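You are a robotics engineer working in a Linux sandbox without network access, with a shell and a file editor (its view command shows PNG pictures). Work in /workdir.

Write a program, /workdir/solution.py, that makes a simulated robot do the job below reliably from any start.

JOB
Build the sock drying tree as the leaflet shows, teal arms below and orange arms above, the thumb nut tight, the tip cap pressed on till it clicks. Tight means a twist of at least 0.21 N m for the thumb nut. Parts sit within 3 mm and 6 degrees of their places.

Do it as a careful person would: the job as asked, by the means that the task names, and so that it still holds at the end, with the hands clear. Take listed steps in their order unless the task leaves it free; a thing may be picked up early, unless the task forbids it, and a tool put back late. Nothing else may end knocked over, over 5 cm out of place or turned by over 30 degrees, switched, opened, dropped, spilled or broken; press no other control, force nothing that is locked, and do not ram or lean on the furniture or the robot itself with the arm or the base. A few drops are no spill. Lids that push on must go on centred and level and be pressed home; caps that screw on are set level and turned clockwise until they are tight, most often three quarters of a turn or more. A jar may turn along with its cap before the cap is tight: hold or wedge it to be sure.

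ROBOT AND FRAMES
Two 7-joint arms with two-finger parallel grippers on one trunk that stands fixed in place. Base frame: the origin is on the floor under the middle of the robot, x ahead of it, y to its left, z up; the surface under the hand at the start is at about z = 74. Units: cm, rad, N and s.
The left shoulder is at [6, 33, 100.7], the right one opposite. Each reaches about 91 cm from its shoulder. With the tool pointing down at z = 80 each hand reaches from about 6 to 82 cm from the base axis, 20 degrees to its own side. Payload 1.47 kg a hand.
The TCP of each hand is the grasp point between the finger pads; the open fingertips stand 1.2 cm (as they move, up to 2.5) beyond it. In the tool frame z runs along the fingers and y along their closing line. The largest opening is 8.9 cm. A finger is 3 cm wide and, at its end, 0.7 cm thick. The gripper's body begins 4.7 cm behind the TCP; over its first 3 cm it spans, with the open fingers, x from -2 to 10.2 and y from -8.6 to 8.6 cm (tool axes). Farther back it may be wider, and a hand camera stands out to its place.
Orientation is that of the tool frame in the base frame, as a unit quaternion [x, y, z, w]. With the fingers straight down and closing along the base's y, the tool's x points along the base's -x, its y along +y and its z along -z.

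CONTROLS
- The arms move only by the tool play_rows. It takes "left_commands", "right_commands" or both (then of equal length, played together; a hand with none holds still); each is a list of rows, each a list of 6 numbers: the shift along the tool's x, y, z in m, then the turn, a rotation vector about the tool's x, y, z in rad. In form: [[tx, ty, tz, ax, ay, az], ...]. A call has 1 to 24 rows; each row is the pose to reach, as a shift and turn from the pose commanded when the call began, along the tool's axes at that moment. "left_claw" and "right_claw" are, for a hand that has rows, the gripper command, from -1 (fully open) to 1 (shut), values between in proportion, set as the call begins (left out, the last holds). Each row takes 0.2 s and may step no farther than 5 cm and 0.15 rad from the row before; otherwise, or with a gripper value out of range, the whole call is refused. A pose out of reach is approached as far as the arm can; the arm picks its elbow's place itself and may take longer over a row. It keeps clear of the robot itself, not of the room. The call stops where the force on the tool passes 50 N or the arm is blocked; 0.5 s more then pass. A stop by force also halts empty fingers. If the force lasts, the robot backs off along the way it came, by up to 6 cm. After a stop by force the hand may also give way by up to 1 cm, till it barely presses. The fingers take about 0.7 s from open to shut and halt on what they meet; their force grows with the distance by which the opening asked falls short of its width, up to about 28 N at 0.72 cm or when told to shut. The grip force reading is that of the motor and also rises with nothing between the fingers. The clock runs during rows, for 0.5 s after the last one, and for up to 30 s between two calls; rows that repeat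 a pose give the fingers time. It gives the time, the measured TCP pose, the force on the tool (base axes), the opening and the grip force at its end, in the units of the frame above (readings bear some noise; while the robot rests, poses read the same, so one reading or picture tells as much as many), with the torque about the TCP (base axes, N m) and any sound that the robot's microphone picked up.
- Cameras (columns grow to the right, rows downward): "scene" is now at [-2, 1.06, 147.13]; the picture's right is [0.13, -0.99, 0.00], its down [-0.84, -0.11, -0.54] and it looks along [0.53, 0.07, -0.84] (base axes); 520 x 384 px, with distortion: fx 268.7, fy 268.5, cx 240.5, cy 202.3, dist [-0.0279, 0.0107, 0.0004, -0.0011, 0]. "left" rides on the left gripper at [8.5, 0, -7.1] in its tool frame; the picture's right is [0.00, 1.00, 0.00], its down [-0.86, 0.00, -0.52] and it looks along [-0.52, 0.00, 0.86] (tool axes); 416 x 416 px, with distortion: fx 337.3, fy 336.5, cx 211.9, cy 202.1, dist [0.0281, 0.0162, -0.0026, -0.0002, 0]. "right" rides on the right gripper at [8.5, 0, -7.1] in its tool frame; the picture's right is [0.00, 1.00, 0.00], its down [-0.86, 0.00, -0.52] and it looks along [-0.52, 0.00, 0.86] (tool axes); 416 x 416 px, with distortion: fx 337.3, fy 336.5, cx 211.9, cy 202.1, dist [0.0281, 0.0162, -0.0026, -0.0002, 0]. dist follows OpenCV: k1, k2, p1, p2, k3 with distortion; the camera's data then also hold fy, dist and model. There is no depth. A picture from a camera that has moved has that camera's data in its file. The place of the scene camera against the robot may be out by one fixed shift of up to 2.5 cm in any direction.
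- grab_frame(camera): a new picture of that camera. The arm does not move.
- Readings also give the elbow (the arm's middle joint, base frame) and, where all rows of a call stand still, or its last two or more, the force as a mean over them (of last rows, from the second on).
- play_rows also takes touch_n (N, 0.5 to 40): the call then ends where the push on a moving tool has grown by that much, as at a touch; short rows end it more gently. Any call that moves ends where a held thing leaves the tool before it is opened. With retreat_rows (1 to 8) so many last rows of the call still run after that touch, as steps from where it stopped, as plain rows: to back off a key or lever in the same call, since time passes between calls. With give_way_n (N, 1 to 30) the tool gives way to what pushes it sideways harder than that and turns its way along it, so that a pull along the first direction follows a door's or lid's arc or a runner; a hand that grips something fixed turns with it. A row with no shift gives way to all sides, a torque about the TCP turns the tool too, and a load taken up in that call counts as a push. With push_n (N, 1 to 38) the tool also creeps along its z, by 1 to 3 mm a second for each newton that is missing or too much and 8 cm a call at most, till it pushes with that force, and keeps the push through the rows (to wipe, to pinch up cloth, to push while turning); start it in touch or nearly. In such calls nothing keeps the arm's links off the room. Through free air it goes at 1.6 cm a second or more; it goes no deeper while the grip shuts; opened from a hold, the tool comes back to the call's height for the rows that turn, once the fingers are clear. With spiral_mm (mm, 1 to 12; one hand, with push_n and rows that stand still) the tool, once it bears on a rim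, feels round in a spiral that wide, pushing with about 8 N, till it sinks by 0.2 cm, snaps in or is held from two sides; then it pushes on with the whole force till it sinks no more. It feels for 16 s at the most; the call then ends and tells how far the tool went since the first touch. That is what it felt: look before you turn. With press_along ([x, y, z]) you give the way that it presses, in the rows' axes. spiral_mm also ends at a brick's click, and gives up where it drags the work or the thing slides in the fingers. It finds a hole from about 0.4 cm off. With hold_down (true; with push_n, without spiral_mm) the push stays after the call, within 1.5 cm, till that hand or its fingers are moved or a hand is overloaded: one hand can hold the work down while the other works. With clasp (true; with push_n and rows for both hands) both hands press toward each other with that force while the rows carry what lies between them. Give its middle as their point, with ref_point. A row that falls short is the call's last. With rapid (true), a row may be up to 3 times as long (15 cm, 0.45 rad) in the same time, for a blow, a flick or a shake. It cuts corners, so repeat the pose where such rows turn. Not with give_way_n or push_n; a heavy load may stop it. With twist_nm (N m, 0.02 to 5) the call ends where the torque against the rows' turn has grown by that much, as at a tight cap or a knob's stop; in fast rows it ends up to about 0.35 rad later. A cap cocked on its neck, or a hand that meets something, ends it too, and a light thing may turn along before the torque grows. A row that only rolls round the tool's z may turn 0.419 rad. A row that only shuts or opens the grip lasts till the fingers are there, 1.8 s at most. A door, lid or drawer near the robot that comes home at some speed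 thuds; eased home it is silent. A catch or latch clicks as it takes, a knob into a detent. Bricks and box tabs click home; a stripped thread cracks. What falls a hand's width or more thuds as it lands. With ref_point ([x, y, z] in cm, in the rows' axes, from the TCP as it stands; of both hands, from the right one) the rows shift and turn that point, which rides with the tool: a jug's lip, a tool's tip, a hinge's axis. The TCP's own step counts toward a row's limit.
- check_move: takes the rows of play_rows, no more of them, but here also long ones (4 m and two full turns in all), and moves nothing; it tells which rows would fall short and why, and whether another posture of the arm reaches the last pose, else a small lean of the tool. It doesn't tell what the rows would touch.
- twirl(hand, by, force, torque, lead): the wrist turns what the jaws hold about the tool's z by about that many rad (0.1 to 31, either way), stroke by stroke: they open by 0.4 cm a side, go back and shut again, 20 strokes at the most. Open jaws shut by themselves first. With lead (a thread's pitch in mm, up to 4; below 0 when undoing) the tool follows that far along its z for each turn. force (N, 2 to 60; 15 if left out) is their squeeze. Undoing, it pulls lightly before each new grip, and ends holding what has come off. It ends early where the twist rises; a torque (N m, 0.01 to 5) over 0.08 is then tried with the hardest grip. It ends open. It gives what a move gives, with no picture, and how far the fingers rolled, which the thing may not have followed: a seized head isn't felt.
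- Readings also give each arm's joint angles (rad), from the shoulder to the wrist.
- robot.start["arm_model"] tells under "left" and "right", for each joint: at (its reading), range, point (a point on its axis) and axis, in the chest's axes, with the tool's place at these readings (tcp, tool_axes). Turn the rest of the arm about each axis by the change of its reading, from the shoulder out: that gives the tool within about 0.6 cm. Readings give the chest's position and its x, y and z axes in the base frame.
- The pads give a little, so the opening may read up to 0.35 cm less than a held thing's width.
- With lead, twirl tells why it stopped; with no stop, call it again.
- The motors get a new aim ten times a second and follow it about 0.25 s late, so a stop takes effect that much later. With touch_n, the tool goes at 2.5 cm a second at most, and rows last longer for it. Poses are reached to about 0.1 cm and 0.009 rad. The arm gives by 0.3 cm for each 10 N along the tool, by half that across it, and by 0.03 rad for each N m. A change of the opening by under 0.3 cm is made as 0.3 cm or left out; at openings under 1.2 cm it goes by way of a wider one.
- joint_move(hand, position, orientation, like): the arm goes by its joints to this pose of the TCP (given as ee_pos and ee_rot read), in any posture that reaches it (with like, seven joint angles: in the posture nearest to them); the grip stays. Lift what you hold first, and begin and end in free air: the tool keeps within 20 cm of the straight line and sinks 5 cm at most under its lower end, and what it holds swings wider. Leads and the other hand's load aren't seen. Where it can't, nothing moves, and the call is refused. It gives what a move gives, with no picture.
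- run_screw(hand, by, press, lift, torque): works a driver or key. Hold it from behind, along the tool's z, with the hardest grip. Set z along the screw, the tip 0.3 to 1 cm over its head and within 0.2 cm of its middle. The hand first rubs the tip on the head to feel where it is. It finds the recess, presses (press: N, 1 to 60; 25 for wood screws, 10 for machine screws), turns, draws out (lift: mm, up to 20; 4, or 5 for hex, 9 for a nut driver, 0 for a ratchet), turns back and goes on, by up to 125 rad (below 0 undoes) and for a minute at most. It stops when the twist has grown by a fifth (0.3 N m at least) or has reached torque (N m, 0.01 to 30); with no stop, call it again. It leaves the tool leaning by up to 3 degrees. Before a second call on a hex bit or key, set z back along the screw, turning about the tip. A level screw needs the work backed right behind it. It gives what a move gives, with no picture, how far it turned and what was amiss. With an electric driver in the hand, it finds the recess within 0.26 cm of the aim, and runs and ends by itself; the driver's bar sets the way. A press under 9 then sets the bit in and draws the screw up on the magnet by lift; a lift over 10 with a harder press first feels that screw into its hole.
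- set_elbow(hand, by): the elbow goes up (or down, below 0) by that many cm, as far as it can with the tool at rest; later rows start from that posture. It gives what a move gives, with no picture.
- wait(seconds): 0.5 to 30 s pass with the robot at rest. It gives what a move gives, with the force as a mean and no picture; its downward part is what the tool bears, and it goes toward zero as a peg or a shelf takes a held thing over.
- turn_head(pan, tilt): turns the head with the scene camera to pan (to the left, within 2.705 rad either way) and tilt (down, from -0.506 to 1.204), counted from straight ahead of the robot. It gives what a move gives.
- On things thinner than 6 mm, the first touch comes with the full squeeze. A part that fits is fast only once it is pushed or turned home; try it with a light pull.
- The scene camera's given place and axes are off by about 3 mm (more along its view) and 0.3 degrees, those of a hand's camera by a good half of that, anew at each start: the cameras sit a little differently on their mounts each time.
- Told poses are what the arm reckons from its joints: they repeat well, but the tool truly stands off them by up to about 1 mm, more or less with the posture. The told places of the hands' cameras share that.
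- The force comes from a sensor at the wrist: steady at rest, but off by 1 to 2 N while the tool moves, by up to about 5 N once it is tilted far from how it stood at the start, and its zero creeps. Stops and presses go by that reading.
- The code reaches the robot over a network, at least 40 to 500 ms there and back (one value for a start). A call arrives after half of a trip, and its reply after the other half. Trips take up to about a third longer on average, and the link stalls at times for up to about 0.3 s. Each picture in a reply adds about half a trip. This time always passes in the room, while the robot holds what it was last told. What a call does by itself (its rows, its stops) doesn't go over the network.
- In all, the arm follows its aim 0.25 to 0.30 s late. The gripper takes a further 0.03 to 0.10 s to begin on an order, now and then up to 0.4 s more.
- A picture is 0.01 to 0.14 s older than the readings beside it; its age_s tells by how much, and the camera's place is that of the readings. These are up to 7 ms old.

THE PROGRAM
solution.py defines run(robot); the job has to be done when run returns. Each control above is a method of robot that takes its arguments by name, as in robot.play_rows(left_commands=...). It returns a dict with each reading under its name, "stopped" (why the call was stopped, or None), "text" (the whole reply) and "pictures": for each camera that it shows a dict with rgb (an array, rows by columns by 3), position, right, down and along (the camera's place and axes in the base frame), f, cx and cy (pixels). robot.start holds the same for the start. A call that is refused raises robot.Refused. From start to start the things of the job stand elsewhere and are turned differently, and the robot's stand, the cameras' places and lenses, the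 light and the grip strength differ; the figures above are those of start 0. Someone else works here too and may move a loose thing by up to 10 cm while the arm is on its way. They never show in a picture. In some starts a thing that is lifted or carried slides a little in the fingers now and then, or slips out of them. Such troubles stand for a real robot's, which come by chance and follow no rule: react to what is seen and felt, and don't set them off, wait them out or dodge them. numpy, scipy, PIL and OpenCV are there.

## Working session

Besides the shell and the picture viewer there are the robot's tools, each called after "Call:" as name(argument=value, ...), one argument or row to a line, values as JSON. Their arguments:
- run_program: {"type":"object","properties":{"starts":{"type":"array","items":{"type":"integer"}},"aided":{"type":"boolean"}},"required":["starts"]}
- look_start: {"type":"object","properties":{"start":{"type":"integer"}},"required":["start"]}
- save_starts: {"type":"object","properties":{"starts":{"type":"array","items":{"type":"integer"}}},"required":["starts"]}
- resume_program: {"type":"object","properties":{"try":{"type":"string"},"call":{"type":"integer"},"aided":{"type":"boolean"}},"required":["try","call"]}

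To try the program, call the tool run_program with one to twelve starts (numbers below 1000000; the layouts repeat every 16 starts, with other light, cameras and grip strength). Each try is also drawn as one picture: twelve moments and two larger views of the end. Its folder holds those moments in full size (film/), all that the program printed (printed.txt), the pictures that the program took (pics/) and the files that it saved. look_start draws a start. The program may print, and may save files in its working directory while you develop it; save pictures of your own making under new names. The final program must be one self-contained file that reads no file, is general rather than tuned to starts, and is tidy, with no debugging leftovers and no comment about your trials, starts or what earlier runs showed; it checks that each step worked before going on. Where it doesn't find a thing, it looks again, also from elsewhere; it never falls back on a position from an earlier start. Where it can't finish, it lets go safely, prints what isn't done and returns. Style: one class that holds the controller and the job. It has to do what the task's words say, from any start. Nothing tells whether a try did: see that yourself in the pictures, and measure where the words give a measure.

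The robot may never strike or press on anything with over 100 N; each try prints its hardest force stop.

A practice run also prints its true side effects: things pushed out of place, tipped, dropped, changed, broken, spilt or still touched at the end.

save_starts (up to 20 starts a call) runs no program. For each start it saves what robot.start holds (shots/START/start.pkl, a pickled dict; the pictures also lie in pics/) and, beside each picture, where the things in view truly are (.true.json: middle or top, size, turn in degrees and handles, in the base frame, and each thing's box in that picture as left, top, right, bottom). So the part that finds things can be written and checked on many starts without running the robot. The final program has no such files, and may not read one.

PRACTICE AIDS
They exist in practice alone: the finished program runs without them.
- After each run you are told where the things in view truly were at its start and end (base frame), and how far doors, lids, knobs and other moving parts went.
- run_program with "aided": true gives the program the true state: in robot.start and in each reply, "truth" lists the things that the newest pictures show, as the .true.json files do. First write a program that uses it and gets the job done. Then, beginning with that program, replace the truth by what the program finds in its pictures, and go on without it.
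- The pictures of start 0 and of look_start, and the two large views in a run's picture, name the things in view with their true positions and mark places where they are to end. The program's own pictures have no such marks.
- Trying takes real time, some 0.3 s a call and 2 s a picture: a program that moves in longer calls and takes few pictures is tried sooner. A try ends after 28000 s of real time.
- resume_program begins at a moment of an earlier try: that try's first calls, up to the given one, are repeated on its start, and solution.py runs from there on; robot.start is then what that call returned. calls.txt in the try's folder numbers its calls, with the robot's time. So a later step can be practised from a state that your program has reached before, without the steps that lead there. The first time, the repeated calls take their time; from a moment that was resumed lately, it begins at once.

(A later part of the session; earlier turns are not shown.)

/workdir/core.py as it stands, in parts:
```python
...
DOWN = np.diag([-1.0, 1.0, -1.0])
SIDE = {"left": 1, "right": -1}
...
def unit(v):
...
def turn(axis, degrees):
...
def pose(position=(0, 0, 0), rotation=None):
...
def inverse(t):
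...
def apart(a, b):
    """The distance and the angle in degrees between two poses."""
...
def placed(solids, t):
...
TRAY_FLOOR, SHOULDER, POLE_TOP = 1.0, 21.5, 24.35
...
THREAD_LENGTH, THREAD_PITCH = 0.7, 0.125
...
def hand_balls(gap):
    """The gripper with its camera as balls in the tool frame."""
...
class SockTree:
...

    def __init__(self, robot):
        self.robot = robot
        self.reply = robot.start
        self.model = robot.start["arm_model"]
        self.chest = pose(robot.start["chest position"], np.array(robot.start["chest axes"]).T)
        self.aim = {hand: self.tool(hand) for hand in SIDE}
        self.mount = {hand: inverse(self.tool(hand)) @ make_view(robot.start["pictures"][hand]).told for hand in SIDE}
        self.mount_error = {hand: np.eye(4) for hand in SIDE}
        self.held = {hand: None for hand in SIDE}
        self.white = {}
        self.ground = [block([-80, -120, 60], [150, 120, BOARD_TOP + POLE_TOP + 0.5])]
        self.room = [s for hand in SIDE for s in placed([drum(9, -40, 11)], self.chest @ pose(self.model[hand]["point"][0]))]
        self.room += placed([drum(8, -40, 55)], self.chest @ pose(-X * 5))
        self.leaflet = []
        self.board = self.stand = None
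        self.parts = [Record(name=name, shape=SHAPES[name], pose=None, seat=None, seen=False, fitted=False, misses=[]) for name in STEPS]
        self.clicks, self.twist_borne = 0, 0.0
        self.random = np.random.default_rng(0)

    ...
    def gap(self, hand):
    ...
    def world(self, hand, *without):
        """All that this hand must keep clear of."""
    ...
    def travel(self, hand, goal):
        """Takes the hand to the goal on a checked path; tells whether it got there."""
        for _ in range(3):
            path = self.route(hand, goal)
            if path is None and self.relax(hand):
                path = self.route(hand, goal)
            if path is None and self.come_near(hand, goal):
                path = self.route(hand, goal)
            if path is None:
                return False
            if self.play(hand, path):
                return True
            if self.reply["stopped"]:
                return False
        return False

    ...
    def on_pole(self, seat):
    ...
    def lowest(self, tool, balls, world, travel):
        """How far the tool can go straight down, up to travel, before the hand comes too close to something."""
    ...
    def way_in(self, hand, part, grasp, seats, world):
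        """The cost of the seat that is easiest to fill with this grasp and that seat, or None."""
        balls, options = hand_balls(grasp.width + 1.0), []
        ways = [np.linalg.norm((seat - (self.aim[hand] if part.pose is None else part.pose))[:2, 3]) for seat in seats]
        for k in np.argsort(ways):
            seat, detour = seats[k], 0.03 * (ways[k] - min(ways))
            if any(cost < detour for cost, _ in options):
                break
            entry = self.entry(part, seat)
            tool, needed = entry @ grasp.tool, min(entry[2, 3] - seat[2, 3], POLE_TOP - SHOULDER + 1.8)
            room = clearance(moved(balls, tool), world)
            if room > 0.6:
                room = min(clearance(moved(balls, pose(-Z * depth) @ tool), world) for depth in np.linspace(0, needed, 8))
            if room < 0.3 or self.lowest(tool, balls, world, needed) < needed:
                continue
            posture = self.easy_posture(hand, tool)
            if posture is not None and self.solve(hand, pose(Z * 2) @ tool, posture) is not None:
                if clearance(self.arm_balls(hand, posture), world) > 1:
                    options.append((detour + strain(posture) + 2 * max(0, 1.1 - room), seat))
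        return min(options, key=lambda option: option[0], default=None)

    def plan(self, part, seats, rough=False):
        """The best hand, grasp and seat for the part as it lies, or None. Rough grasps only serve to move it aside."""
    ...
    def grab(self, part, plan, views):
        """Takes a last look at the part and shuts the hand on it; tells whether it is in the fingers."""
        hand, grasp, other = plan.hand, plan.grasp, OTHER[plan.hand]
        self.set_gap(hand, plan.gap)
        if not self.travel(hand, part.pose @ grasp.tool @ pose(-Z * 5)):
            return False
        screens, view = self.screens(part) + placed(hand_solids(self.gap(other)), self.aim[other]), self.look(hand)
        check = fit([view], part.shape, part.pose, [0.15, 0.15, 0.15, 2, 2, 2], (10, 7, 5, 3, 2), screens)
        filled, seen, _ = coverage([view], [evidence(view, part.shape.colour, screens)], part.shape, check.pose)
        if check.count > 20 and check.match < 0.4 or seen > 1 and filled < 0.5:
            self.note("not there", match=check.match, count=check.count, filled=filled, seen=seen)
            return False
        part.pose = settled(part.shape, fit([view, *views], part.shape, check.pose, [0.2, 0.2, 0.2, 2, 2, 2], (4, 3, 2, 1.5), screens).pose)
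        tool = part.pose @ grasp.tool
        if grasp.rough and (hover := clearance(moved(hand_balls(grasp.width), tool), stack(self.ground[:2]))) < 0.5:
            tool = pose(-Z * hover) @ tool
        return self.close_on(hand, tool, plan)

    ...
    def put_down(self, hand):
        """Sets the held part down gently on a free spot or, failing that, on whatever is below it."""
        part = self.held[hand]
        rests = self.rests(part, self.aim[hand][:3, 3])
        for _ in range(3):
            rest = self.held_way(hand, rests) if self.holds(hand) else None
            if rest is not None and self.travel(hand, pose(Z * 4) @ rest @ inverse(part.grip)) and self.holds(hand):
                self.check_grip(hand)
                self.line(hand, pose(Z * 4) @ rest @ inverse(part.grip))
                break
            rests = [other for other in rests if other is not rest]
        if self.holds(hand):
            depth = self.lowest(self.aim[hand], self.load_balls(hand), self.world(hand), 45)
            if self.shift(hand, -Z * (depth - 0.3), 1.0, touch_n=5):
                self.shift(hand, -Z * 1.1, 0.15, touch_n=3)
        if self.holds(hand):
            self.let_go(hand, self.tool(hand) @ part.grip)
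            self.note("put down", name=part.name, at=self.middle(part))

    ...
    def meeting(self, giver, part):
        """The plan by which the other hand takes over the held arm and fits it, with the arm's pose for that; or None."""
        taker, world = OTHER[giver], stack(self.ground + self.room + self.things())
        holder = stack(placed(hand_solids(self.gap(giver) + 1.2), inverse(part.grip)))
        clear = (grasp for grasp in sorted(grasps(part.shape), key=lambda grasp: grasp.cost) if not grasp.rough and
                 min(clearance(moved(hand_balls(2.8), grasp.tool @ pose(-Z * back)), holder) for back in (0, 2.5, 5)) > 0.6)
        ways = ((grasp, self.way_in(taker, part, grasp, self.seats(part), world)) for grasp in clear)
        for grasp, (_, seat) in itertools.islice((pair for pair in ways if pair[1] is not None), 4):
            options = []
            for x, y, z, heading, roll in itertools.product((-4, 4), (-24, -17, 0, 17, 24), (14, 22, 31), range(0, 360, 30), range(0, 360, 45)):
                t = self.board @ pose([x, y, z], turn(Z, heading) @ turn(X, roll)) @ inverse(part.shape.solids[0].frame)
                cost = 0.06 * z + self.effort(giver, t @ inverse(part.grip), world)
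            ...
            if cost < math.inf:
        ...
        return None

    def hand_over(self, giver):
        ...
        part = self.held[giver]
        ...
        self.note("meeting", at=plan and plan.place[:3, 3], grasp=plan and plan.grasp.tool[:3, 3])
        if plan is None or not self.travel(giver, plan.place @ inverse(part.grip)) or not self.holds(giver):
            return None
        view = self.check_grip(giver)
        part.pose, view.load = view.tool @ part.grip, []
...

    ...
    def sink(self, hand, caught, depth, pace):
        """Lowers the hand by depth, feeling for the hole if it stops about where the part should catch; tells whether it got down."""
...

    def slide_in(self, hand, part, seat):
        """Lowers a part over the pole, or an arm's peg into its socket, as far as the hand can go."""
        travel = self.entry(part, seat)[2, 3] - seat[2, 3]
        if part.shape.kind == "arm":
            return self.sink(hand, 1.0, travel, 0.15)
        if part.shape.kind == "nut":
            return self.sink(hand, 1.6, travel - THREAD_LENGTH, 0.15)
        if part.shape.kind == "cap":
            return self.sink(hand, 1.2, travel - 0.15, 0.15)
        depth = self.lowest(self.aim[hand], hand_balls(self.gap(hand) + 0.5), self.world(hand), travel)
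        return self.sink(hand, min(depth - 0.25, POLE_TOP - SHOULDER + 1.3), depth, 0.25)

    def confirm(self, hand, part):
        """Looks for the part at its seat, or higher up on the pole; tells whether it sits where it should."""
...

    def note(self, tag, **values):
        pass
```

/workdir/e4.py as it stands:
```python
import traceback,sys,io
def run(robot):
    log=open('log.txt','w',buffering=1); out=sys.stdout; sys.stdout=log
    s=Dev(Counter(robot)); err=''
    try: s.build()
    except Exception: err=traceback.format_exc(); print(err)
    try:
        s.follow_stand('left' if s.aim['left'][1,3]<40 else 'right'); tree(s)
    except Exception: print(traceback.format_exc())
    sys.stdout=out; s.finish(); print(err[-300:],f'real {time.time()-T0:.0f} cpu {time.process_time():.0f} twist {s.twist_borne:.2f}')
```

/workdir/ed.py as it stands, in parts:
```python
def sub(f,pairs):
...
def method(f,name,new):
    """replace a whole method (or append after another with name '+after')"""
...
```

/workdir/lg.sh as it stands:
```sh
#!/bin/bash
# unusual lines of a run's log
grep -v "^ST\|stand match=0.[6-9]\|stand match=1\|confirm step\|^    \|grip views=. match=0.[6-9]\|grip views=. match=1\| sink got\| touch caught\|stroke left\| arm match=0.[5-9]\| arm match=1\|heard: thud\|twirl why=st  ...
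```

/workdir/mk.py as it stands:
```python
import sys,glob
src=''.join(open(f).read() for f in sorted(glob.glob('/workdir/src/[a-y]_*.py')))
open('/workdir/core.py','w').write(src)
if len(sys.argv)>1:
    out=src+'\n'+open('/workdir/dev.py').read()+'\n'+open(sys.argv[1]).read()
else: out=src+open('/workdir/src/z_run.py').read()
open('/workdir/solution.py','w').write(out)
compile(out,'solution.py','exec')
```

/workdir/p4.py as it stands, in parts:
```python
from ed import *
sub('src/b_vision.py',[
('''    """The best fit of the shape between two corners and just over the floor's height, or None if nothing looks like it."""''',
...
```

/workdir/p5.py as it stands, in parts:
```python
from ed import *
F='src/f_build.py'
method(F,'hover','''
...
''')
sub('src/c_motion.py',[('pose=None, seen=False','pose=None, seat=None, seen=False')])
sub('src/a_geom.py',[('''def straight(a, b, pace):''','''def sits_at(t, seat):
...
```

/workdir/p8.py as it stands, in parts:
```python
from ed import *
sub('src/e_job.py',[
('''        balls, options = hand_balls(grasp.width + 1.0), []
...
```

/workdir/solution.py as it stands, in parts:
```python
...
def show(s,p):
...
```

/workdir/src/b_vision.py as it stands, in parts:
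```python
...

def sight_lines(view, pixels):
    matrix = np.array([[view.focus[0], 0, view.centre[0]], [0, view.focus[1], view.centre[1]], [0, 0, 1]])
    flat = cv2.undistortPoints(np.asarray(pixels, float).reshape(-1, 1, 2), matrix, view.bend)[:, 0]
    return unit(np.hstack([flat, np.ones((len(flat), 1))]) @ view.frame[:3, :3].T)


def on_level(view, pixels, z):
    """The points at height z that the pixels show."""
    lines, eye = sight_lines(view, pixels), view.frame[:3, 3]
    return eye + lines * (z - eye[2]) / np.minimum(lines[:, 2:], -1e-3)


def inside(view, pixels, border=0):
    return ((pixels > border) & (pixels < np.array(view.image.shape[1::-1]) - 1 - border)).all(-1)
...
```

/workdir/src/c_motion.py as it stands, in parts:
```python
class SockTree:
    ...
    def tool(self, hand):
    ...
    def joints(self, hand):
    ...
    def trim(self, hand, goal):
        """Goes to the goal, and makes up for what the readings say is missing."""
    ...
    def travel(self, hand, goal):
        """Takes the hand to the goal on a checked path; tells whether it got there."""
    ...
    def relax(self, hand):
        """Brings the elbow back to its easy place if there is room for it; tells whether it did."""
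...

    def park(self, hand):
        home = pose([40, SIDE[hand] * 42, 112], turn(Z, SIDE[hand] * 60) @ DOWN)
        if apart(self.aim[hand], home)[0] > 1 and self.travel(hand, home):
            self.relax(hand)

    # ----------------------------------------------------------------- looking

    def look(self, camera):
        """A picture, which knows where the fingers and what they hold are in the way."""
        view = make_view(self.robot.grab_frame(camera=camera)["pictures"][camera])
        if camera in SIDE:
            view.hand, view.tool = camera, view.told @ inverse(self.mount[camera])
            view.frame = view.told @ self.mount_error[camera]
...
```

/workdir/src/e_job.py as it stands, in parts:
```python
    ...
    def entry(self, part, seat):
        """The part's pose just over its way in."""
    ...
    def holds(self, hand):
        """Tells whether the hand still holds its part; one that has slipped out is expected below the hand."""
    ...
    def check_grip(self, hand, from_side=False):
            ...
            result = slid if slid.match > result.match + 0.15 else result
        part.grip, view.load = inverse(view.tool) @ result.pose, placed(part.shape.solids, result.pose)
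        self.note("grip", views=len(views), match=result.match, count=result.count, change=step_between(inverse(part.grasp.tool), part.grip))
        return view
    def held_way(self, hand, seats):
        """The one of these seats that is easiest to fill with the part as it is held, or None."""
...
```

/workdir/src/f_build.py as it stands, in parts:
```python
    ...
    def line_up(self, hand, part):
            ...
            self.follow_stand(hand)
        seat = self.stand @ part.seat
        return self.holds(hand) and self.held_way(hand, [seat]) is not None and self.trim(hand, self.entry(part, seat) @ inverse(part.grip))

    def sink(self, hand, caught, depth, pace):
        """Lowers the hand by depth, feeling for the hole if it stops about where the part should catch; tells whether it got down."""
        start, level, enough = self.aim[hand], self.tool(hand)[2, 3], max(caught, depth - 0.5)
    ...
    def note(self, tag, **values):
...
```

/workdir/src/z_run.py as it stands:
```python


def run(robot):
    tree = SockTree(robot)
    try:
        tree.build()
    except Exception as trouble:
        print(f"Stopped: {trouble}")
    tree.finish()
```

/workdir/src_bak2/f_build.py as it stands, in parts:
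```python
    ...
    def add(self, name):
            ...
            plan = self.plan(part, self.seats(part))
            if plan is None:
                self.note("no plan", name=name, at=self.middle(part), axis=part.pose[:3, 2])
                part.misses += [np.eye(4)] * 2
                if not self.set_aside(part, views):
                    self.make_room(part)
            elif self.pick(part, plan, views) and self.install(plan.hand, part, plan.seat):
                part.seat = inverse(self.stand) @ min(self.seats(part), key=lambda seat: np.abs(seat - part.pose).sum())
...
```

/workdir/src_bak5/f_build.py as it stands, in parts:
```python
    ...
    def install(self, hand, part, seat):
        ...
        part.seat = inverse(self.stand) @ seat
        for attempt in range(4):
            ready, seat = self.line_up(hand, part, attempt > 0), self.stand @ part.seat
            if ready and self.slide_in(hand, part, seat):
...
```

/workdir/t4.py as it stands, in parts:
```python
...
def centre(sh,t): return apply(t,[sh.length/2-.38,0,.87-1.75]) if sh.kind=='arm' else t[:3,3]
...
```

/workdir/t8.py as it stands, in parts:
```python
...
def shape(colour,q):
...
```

```bash
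cd /workdir; cat > /tmp/p1.py <<'E'
from ed import *
method('src/c_motion.py','park','''
    def park(self, hand):
        """Takes the hand out of the way, if need be by way of a high place where its elbow has room to swing."""
        home = pose([40, SIDE[hand] * 42, 112], turn(Z, SIDE[hand] * 60) @ DOWN)
        for _ in range(4):
            if apart(self.aim[hand], home)[0] < 1 or self.travel(hand, home):
                break
            x, y, z, heading = self.random.uniform([32, 0, 114, 10], [44, 30, 122, 110])
            self.travel(hand, pose([x, SIDE[hand] * y, z], turn(Z, SIDE[hand] * heading) @ DOWN))
            self.note("unstick", hand=hand, joints=self.joints(hand), at=self.tool(hand)[:3, 3])
        self.relax(hand)
''')
sub('src/e_job.py',[
('''        part.grip, view.load = inverse(view.tool) @ result.pose, placed(part.shape.solids, result.pose)
''','''        part.grip, part.grip_known = inverse(view.tool) @ result.pose, result.match > 0.52
        view.load = placed(part.shape.solids, result.pose)
''')])
sub('src/f_build.py',[
('''        seat = self.stand @ part.seat
        return self.holds(hand) and self.held_way(hand, [seat]) is not None and self.trim(hand, self.entry(part, seat) @ inverse(part.grip))
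''','''        seat = self.stand @ part.seat
        if not self.holds(hand) or self.held_way(hand, [seat]) is None or not part.grip_known and len(part.misses) < 4:
            return False
        return self.trim(hand, self.entry(part, seat) @ inverse(part.grip))
''')])
E
PYTHONPATH=. python3 /tmp/p1.py; python3 mk.py e4.py; for n in 56 55; do echo ---- $n; ./lg.sh 032_start$n 200 | grep -v "^==\|foot heading\| sides errors\|turned" | cut -c1-170; done
```

```text
---- 56
 242/55 pick name=long spacer hand=left at=[56.03 19.09 77.9] grasp=[0 0 4.03] tilt=0 cost=0.44
 295/57 pick name=teal hub hand=left at=[49.3 36.67 76.13] grasp=[0 0 1.52] tilt=0 cost=0.94
 334/60 no plan name=teal arm at=[37.23 48.27 74.73] axis=[-0.18 0.98 -0]
 344/69 pick name=teal arm hand=left at=[37.23 48.27 74.73] grasp=[4 2.05 -0.95] tilt=90 cost=5.82
 361/72 meeting at=[37.8 -20.51 88.96] grasp=[8 0 1.29]
   PLAY failed left 142 short [ 42.2  -18.41  90.32] gap 3.48
   PLAY failed left 144 short [ 41.97 -18.55  90.21] gap 3.48
   PLAY failed left 146 short [ 41.16 -18.23  88.73] gap 3.48
 418/74 put down name=teal arm at=[43.18 -20.76 83.48]
 435/76 unsure name=teal arm views=2 score=None
 448/79 unsure name=teal arm views=4 score=None
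 509/91 no plan name=teal arm at=[44.25 -21.03 76.93] axis=[0.37 -0.86 -0.37]
 514/96 pick name=teal arm hand=right at=[44.25 -21.03 76.93] grasp=[9.78 2.56 -0.95] tilt=90 cost=5.44
 525/96 wrong width gap=0.00
 526/96 close failed error=[0.01 -0 0.01 0.21 0.04 -0.19]
 542/102 pick name=teal arm hand=right at=[31.87 28.25 79.15] grasp=[5 0 1.29] tilt=0 cost=3.21
 599/105 pick name=teal arm hand=left at=[55.7 30.13 77.31] grasp=[5 0 1.29] tilt=0 cost=1.83
 644/108 pick name=teal arm hand=left at=[53.62 44.92 77.26] grasp=[5.44 0 1.17] tilt=30 cost=2.54
   slow travel False 4 [ 33.03  10.6  104.69]
 722/118 no plan name=teal arm at=[43.89 -20.39 76] axis=[0.49 -0.87 0.08]
 726/123 pick name=teal arm hand=right at=[43.89 -20.39 76] grasp=[10.6 2.53 -1.65] tilt=60 cost=9.05
 736/123 close failed error=[-0.02 0.03 -0.18 0.03 -0.12 0.03]
 747/124 no plan name=teal arm at=[43.88 -20.3 75.81] axis=[0.51 -0.86 0.08]
 751/127 pick name=teal arm hand=right at=[43.88 -20.3 75.81] grasp=[10.6 2.61 -2.4] tilt=75 cost=10.94
 768/130 meeting at=[41.13 -18.05 88.96] grasp=[3.23 -0 1.26]
 832/132 put down name=teal arm at=[35.77 28.16 78.39]
 840/134 pick name=teal arm hand=left at=[35.86 28.14 78.48] grasp=[4.23 -0 1.26] tilt=15 cost=1.93
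 901/137 pick name=lock disc hand=right at=[49.3 -21.29 76.25] grasp=[0 0 1.26] tilt=0 cost=0.40
 936/140 pick name=short spacer hand=right at=[57.13 -6.38 75.41] grasp=[-1.52 0 0.41] tilt=75 cost=3.40
 1000/140 spiral got=[0.05 0.07 -6.09] 
 1026/142 pick name=orange hub hand=right at=[56.21 -33.39 75.38] grasp=[0 0 1.22] tilt=0 cost=0.47
 1070/142 spiral got=[-0.06 -0.03 -6.66] 
 1093/148 pick name=orange arm hand=right at=[31.81 -20.38 78.92] grasp=[3.26 0 1.69] tilt=30 cost=3.59
   slow travel False 10 [ 27.99   6.41 115.45]
   slow travel False 13 [ 24.17  10.17 119.95]
   slow travel False 10 [ 31.89   8.92 115.45]
 1222/186 pick name=orange arm hand=right at=[35.24 -21.72 78.89] grasp=[5.73 0 1.26] tilt=15 cost=2.85
 1278/191 pick name=orange arm hand=left at=[27.09 -21.5 78.93] grasp=[4.5 0 1.29] tilt=0 cost=2.87
 1440/194 spiral got=[-0.32 -0.13 -2.02] 
 1461/198 pick name=orange arm hand=right at=[38.77 -33.25 78.37] grasp=[3.27 0 1.26] tilt=15 cost=3.20
 1545/201 spiral got=[0.06 0.05 -2] 
 1604/208 unsure name=lock disc views=2 score=0.90
 1618/215 pick name=lock disc hand=left at=[49.31 27.7 76.45] grasp=[0 0 1.26] tilt=0 cost=1.33
 1688/215 spiral got=[-0.17 0.08 -3.95] 
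 1730/237 pick name=thumb nut hand=right at=[30.3 18.59 75.99] grasp=[0 0 2.29] tilt=0 cost=6.01
 1787/239 put down name=thumb nut at=[31.81 18.23 75.74]
 1816/256 pick name=thumb nut hand=right at=[31.91 18.27 76.02] grasp=[0 0 2.29] tilt=0 cost=6.35
 1882/257 spiral got=[-0.08 0.02 -2.9] 
 2178/260 twists twists=[0 0.29] zero=-0.02
 2207/270 pick name=tip cap hand=right at=[24.2 -11.77 76.29] grasp=[-0.06 -0.22 2.03] tilt=15 cost=2.82
---- 55
 232/45 pick name=long spacer hand=left at=[60.58 29.07 77.79] grasp=[0 0 4.03] tilt=0 cost=0.43
 283/47 pick name=teal hub hand=left at=[50.46 49.51 75.46] grasp=[0 0 1.52] tilt=0 cost=1.07
 374/48 spiral got=[-0.08 0.03 -7.91] 
 388/49 unsure name=short spacer views=2 score=0.87
 397/50 pick name=short spacer hand=left at=[58.24 5.34 77.75] grasp=[0 0 2.78] tilt=0 cost=0.48
 421/51 put down name=short spacer at=[36.85 -6.76 77.67]
 452/69 pick name=tip cap hand=left at=[30.31 8.9 76.33] grasp=[0 0 1.7] tilt=0 cost=1.94
 485/70 put down name=tip cap at=[32.77 -2.74 76.24]
 497/72 no plan name=teal arm at=[63.1 43.13 75.26] axis=[0.74 -0.67 0.05]
 506/77 pick name=teal arm hand=left at=[63.1 43.13 75.26] grasp=[10.6 2.25 -0.95] tilt=90 cost=3.06
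 519/77 wrong width gap=0.00
 523/77 close failed error=[0.06 0.17 -0.14 -0.52 -0.23 0.01]
 532/79 no plan name=teal arm at=[62.68 43.55 75.24] axis=[0.8 -0.59 0.08]
 536/83 pick name=teal arm hand=left at=[62.68 43.55 75.24] grasp=[9.6 2.25 -0.95] tilt=90 cost=4.27
 554/86 meeting at=[43.76 -12.49 89.04] grasp=[3.23 -0 1.26]
 631/89 put down name=teal arm at=[34.72 21.33 78.25]
 643/91 pick name=teal arm hand=left at=[45.79 33.31 78.93] grasp=[5 0 1.29] tilt=0 cost=1.87
 701/95 pick name=teal arm hand=left at=[41.3 33.29 78.97] grasp=[5.5 0 1.29] tilt=0 cost=1.93
 768/101 pick name=teal arm hand=left at=[36.81 33.28 78.98] grasp=[5.44 -0 1.17] tilt=30 cost=2.56
   slow travel False 3 [ 54.53  -3.16 107.52]
 830/109 pick name=teal arm hand=left at=[34.85 21.38 78.35] grasp=[4.24 -0 1.69] tilt=30 cost=3.31
 929/115 pick name=lock disc hand=right at=[54.32 -16.27 76.32] grasp=[0 0 1.56] tilt=0 cost=0.81
 970/116 spiral got=[-0.1 -0.03 -7.37] 
 983/118 pick name=short spacer hand=right at=[36.89 -6.74 77.79] grasp=[0 0 2.78] tilt=0 cost=0.45
 1028/119 pick name=orange hub hand=right at=[61.13 -32.58 74.82] grasp=[0 0 1.72] tilt=0 cost=1.41
 1066/119 spiral got=[-0.03 -0.09 -6.68] 
 1080/121 pick name=orange arm hand=right at=[60.9 -13.38 77.27] grasp=[3.5 0 1.29] tilt=0 cost=1.24
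 1146/127 pick name=orange arm hand=right at=[36.63 -17.25 79.05] grasp=[5.5 0 1.29] tilt=0 cost=1.99
 1218/132 pick name=orange arm hand=right at=[57.41 -25.83 78.3] grasp=[3.5 0 1.29] tilt=0 cost=1.25
 1272/134 pick name=orange arm hand=right at=[44.38 -28.8 78.4] grasp=[3.5 0 1.29] tilt=0 cost=1.34
 1396/150 pick name=lock disc hand=left at=[54.27 32.75 76.32] grasp=[0 0 1.56] tilt=0 cost=1.57
 1447/156 no plan name=thumb nut at=[27.91 34.03 75.37] axis=[-0.61 0 0.79]
 1454/163 pick name=thumb nut hand=right at=[27.91 34.03 75.37] grasp=[0.66 -0.18 2.43] tilt=45 cost=7.37
   PLAY failed right 696 short [32.16 30.35 82.1 ] gap 4.0
 1508/164 put down name=thumb nut at=[32.42 33.84 77.79]
 1533/175 pick name=thumb nut hand=left at=[32.5 33.82 75.96] grasp=[0.23 0.39 2.38] tilt=30 cost=6.28
 1541/175 not there match=0.82 count=73 filled=0.48 seen=7.00
 1556/183 pick name=thumb nut hand=right at=[32.51 33.83 75.96] grasp=[0 0 2.07] tilt=0 cost=4.58
 1633/185 spiral got=[-0.14 -0.14 -2.98] 
 2153/199 twists twists=[0 0.23 0.22 0.39] zero=0.02
 2194/209 pick name=tip cap hand=right at=[32.78 -2.76 76.32] grasp=[0.22 0.06 2.03] tilt=15 cost=2.81
 2245/209 spiral got=[-0.05 0.03 -1.62] 
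```

```bash
cd /workdir; grep -A14 " meeting at" runs/032_start55/log.txt | cut -c1-150; grep -A14 "768/130 meeting at" runs/032_start56/log.txt | cut -c1-150; grep -A12 "1730/237" runs/032_start56/log.txt | cut -c1-150;  grep -A8 " meeting at" runs/032_start6[01]/log.txt | cut -c1-170
```

```text
 554/86 meeting at=[43.76 -12.49 89.04] grasp=[3.23 -0 1.26]
 564/86 grip views=1 match=0.89 count=73 change=[-0.03 -0.18 -0.06 -0.53 -0.3 1.13]
 610/87 grip views=2 match=0.89 count=158 change=[0.16 -0 0.08 0.01 0.53 -0.06]
 610/87 stand match=0.86 count=215 shift=[-0.01 -0.01 -0.08]
 622/89 grip views=1 match=1.00 count=56 change=[0.17 0.01 0.07 0 1 -0.04]
 631/89 put down name=teal arm at=[34.72 21.33 78.25]
 643/91 pick name=teal arm hand=left at=[45.79 33.31 78.93] grasp=[5 0 1.29] tilt=0 cost=1.87
 680/92 grip views=2 match=0.95 count=174 change=[-0.01 0.01 -0.02 -0.02 -0.02 -0.01]
 680/92 stand match=0.95 count=185 shift=[0.05 -0 -0.06]
 685/92 touch caught=1.00 depth=2.00 first=1.20
 688/92 sink got=[-0.05 -0.04 -2.01] force=[0.1 -0.2 -0.2]
 692/92 stand match=0.91 count=252 shift=[0.01 -0 -0.06]
 693/92 confirm step=[0.1 0.02 0.04 -0.02 7.47 -0.39] match=1.00 count=100 filled=1.00
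    teal arm [52.82  8.22 85.74] yaw -0.4 tilt 7.5 | truth ([52.8, 8.2, 85.9], 0.0, 6)
== 3 t=526.3 calls=278
 768/130 meeting at=[41.13 -18.05 88.96] grasp=[3.23 -0 1.26]
 777/130 grip views=1 match=0.82 count=22 change=[-0.01 0.02 -0.09 -1.1 -0.53 0.08]
 814/130 grip views=2 match=0.96 count=159 change=[0.22 -0.01 0.03 0.02 -0.75 -0.05]
 814/130 stand match=0.87 count=223 shift=[0.16 -0.09 0.08]
 824/132 grip views=1 match=1.00 count=56 change=[0.25 0 0.05 0.04 -0.52 -0.07]
 832/132 put down name=teal arm at=[35.77 28.16 78.39]
 840/134 pick name=teal arm hand=left at=[35.86 28.14 78.48] grasp=[4.23 -0 1.26] tilt=15 cost=1.93
 866/135 grip views=2 match=0.88 count=164 change=[-0.05 -0.02 -0.06 -0.01 0.23 -0]
 866/135 stand match=0.86 count=233 shift=[0.02 -0.03 0.07]
 874/135 touch caught=1.00 depth=2.00 first=1.09
 880/135 sink got=[-0.05 0.03 -1.87] force=[-0.3 0.6 0.9]
 884/135 stand match=0.87 count=287 shift=[0.02 -0 0.08]
 884/135 confirm step=[-0.06 0.06 0.2 -0.08 3.48 -0.24] match=0.99 count=92 filled=1.01
    teal arm [39.95 -4.97 86.24] yaw -90.2 tilt 3.5 | truth ([39.9, -4.9, 86.2], -90.0, 3)
== 6 t=719.1 calls=417
 1730/237 pick name=thumb nut hand=right at=[30.3 18.59 75.99] grasp=[0 0 2.29] tilt=0 cost=6.01
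 1768/238 grip views=1 match=0.86 count=51 change=[-0.03 -0.02 0.06 -0.3 0.1 0]
 1769/238 stand match=0.88 count=189 shift=[-0.14 0.04 0.01]
 1775/239 grip views=1 match=0.96 count=52 change=[-0.03 -0.02 0.06 -0.26 -0.02 -0]
 1787/239 put down name=thumb nut at=[31.81 18.23 75.74]
 1816/256 pick name=thumb nut hand=right at=[31.91 18.27 76.02] grasp=[0 0 2.29] tilt=0 cost=6.35
 1848/257 grip views=1 match=0.85 count=53 change=[-0.02 0 -0.02 -0.15 -0.1 0]
 1848/257 stand match=0.93 count=194 shift=[0.01 -0.03 -0]
 1854/257 touch caught=1.60 depth=2.75 first=1.06
 1882/257 spiral got=[-0.08 0.02 -2.9] why=ght hand): it sank and bears again, or is held from two sides; the com
 1885/257 sink got=[-0.08 0.02 -2.9] force=[0 2.9 -3]
 1917/257 stroke left=0.70 twist=0.00 force=[-0.7 1.8 1.1] why=None
 1948/257 stroke left=0.60 twist=-0.01 force=[-0.6 1.8 0.9] why=None
runs/032_start60/log.txt: 1583/217 meeting at=[46.84 -19.81 88.99] grasp=[5 0 1.29]
runs/032_start60/log.txt- 1595/217 grip views=1 match=0.97 count=73 change=[-0.02 -0.04 -0.01 -1.16 0.38 -1.29]
runs/032_start60/log.txt- 1640/226 come near at=[32.32 5.63 115.44]
runs/032_start60/log.txt-   slow travel False 10 [ 32.32   5.63 115.44]
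runs/032_start60/log.txt- 1665/228 grip views=2 match=0.82 count=161 change=[0.32 -0 0.06 -0.05 2.66 0.02]
runs/032_start60/log.txt- 1665/228 stand match=0.83 count=88 shift=[0.01 0.07 0.01]
runs/032_start60/log.txt- 1671/228 touch caught=1.00 depth=2.00 first=1.27
runs/032_start60/log.txt- 1678/228 sink got=[-0.06 0.01 -1.95] force=[-0.1 0.7 0.3]
runs/032_start60/log.txt- 1683/228 stand match=0.85 count=72 shift=[0.01 0.01 0.01]
```

```bash
cd /workdir; cat > /tmp/p1.py <<'E'
from ed import *
method('src/e_job.py','+entry','''
    def descent(self, part, seat):
        """How far the part slides down from its entry. A nut stops where its thread begins."""
        return (self.entry(part, seat) - seat)[2, 3] - THREAD_LENGTH * (part.shape.kind == "nut" and self.on_pole(seat))
''')
sub('src/e_job.py',[
('''            entry = self.entry(part, seat)
            tool, needed = entry @ grasp.tool, min(entry[2, 3] - seat[2, 3], POLE_TOP - SHOULDER + 1.8)
''','''            tool, needed = self.entry(part, seat) @ grasp.tool, min(self.descent(part, seat), POLE_TOP - SHOULDER + 1.8)
'''),
('if check.count > 20 and check.match < 0.4 or seen > 1 and filled < 0.5:','if check.count > 20 and check.match < 0.4 or seen > 1 and filled < min(0.5, 1.1 - check.match):'),
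('''            rests = [other for other in rests if other is not rest]
''','''            rests = [other for other in rests if other is not rest]
            if attempt == 0:
                self.park(hand)
'''),
('''        for _ in range(3):
            rest = self.held_way''','''        for attempt in range(4):
            rest = self.held_way'''),
('''        for grasp, (_, seat) in itertools.islice((pair for pair in ways if pair[1] is not None), 4):
''','''        ways = itertools.islice(((grasp, way) for grasp, way in ways if way is not None), 20)
        for grasp, (_, seat) in sorted(ways, key=lambda pair: pair[0].cost + pair[1][0])[:5]:
'''),
('''        if plan is None or not self.travel(giver, plan.place @ inverse(part.grip)) or not self.holds(giver):
            return None
''','''        if plan is None:
            return None
        self.travel(giver, plan.place @ inverse(part.grip))
        if not self.holds(giver) or apart(self.aim[giver] @ part.grip, plan.place)[0] > 4:
            return None
'''),
])
method('src/f_build.py','slide_in','''
    def slide_in(self, hand, part, seat):
        """Lowers a part over the pole, or an arm's peg into its socket, as far as the hand can go."""
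        travel = self.descent(part, seat)
        if part.shape.kind == "arm":
            return self.sink(hand, 1.0, travel, 0.15)
        if part.shape.kind == "nut":
            return self.sink(hand, 1.6, travel, 0.15)
        if part.shape.kind == "cap":
            return self.sink(hand, 1.2, travel - 0.15, 0.15)
        depth = self.lowest(self.aim[hand], hand_balls(self.gap(hand) + 0.5), self.world(hand), travel)
        return self.sink(hand, min(depth - 0.25, POLE_TOP - SHOULDER + 1.3), depth, 0.25)
''')
E
PYTHONPATH=. python3 /tmp/p1.py
cat > mk.py <<'E'
import sys,glob,ast,re
src=''.join(open(f).read() for f in sorted(glob.glob('/workdir/src/[a-y]_*.py')))
open('/workdir/core.py','w').write(src)
if len(sys.argv)>1:
    out=src+'\n'+open('/workdir/dev.py').read()+'\n'+open(sys.argv[1]).read()
else:
    src=src[:src.index('\n    def note(self')]
    out=''.join(l for l in src.splitlines(True) if not l.strip().startswith('self.note('))+open('/workdir/src/z_run.py').read()
    assert 'note' not in out
    tree=ast.parse(out)
    words=re.findall(r'\w+',out)
    for n in ast.walk(tree):
        if isinstance(n,ast.FunctionDef):
            if words.count(n.name)<2 and n.name not in('__init__','run'): print('unused function',n.name)
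            loads={x.id for x in ast.walk(n) if isinstance(x,ast.Name) and isinstance(x.ctx,ast.Load)}
            for v in ({x.id for x in ast.walk(n) if isinstance(x,ast.Name) and isinstance(x.ctx,ast.Store)}|{a.arg for a in n.args.args})-loads-{'_','self'}: print('unused',v,'in',n.name)
    for n in tree.body:
        if isinstance(n,ast.Assign):
            for x in ast.walk(n.targets[0]):
                if isinstance(x,ast.Name) and words.count(x.id)<2: print('unused const',x.id)
    print(len(out.splitlines()),'lines, longest',max(map(len,out.splitlines())))
open('/workdir/solution.py','w').write(out)
compile(out,'solution.py','exec')
E
python3 mk.py; python3 mk.py e4.py
```

```text
unused function on_level
1970 lines, longest 152
```

```bash
cd /workdir; cat > /tmp/p1.py <<'E'
from ed import *
sub('src/b_vision.py',[('''def on_level(view, pixels, z):
    """The points at height z that the pixels show."""
    lines, eye = sight_lines(view, pixels), view.frame[:3, 3]
    return eye + lines * (z - eye[2]) / np.minimum(lines[:, 2:], -1e-3)


''',''),('''def sight_lines(view, pixels):
    matrix = np.array([[view.focus[0], 0, view.centre[0]], [0, view.focus[1], view.centre[1]], [0, 0, 1]])
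    flat = cv2.undistortPoints(np.asarray(pixels, float).reshape(-1, 1, 2), matrix, view.bend)[:, 0]
    return unit(np.hstack([flat, np.ones((len(flat), 1))]) @ view.frame[:3, :3].T)


''','')])
E
PYTHONPATH=. python3 /tmp/p1.py; python3 mk.py; grep -c sight_lines solution.py; python3 mk.py e4.py; python3 - <<'E'
import builtins,ast,symtable
src=open('/workdir/core.py').read()
import sys; sys.path.insert(0,'/workdir'); import core
def walk(t):
    for s in t.get_symbols():
        if s.is_global() and s.is_referenced() and not hasattr(core,s.get_name()) and not hasattr(builtins,s.get_name()): print('undefined',s.get_name(),t.get_name())
    for c in t.get_children(): walk(c)
walk(symtable.symtable(src,'x','exec'))
import re
print({m for m in re.findall(r'self\.(\w+)\(',src) if not hasattr(core.SockTree,m)})
E
```

```text
1958 lines, longest 152
0
undefined box top
undefined a top
undefined z top
set()
```

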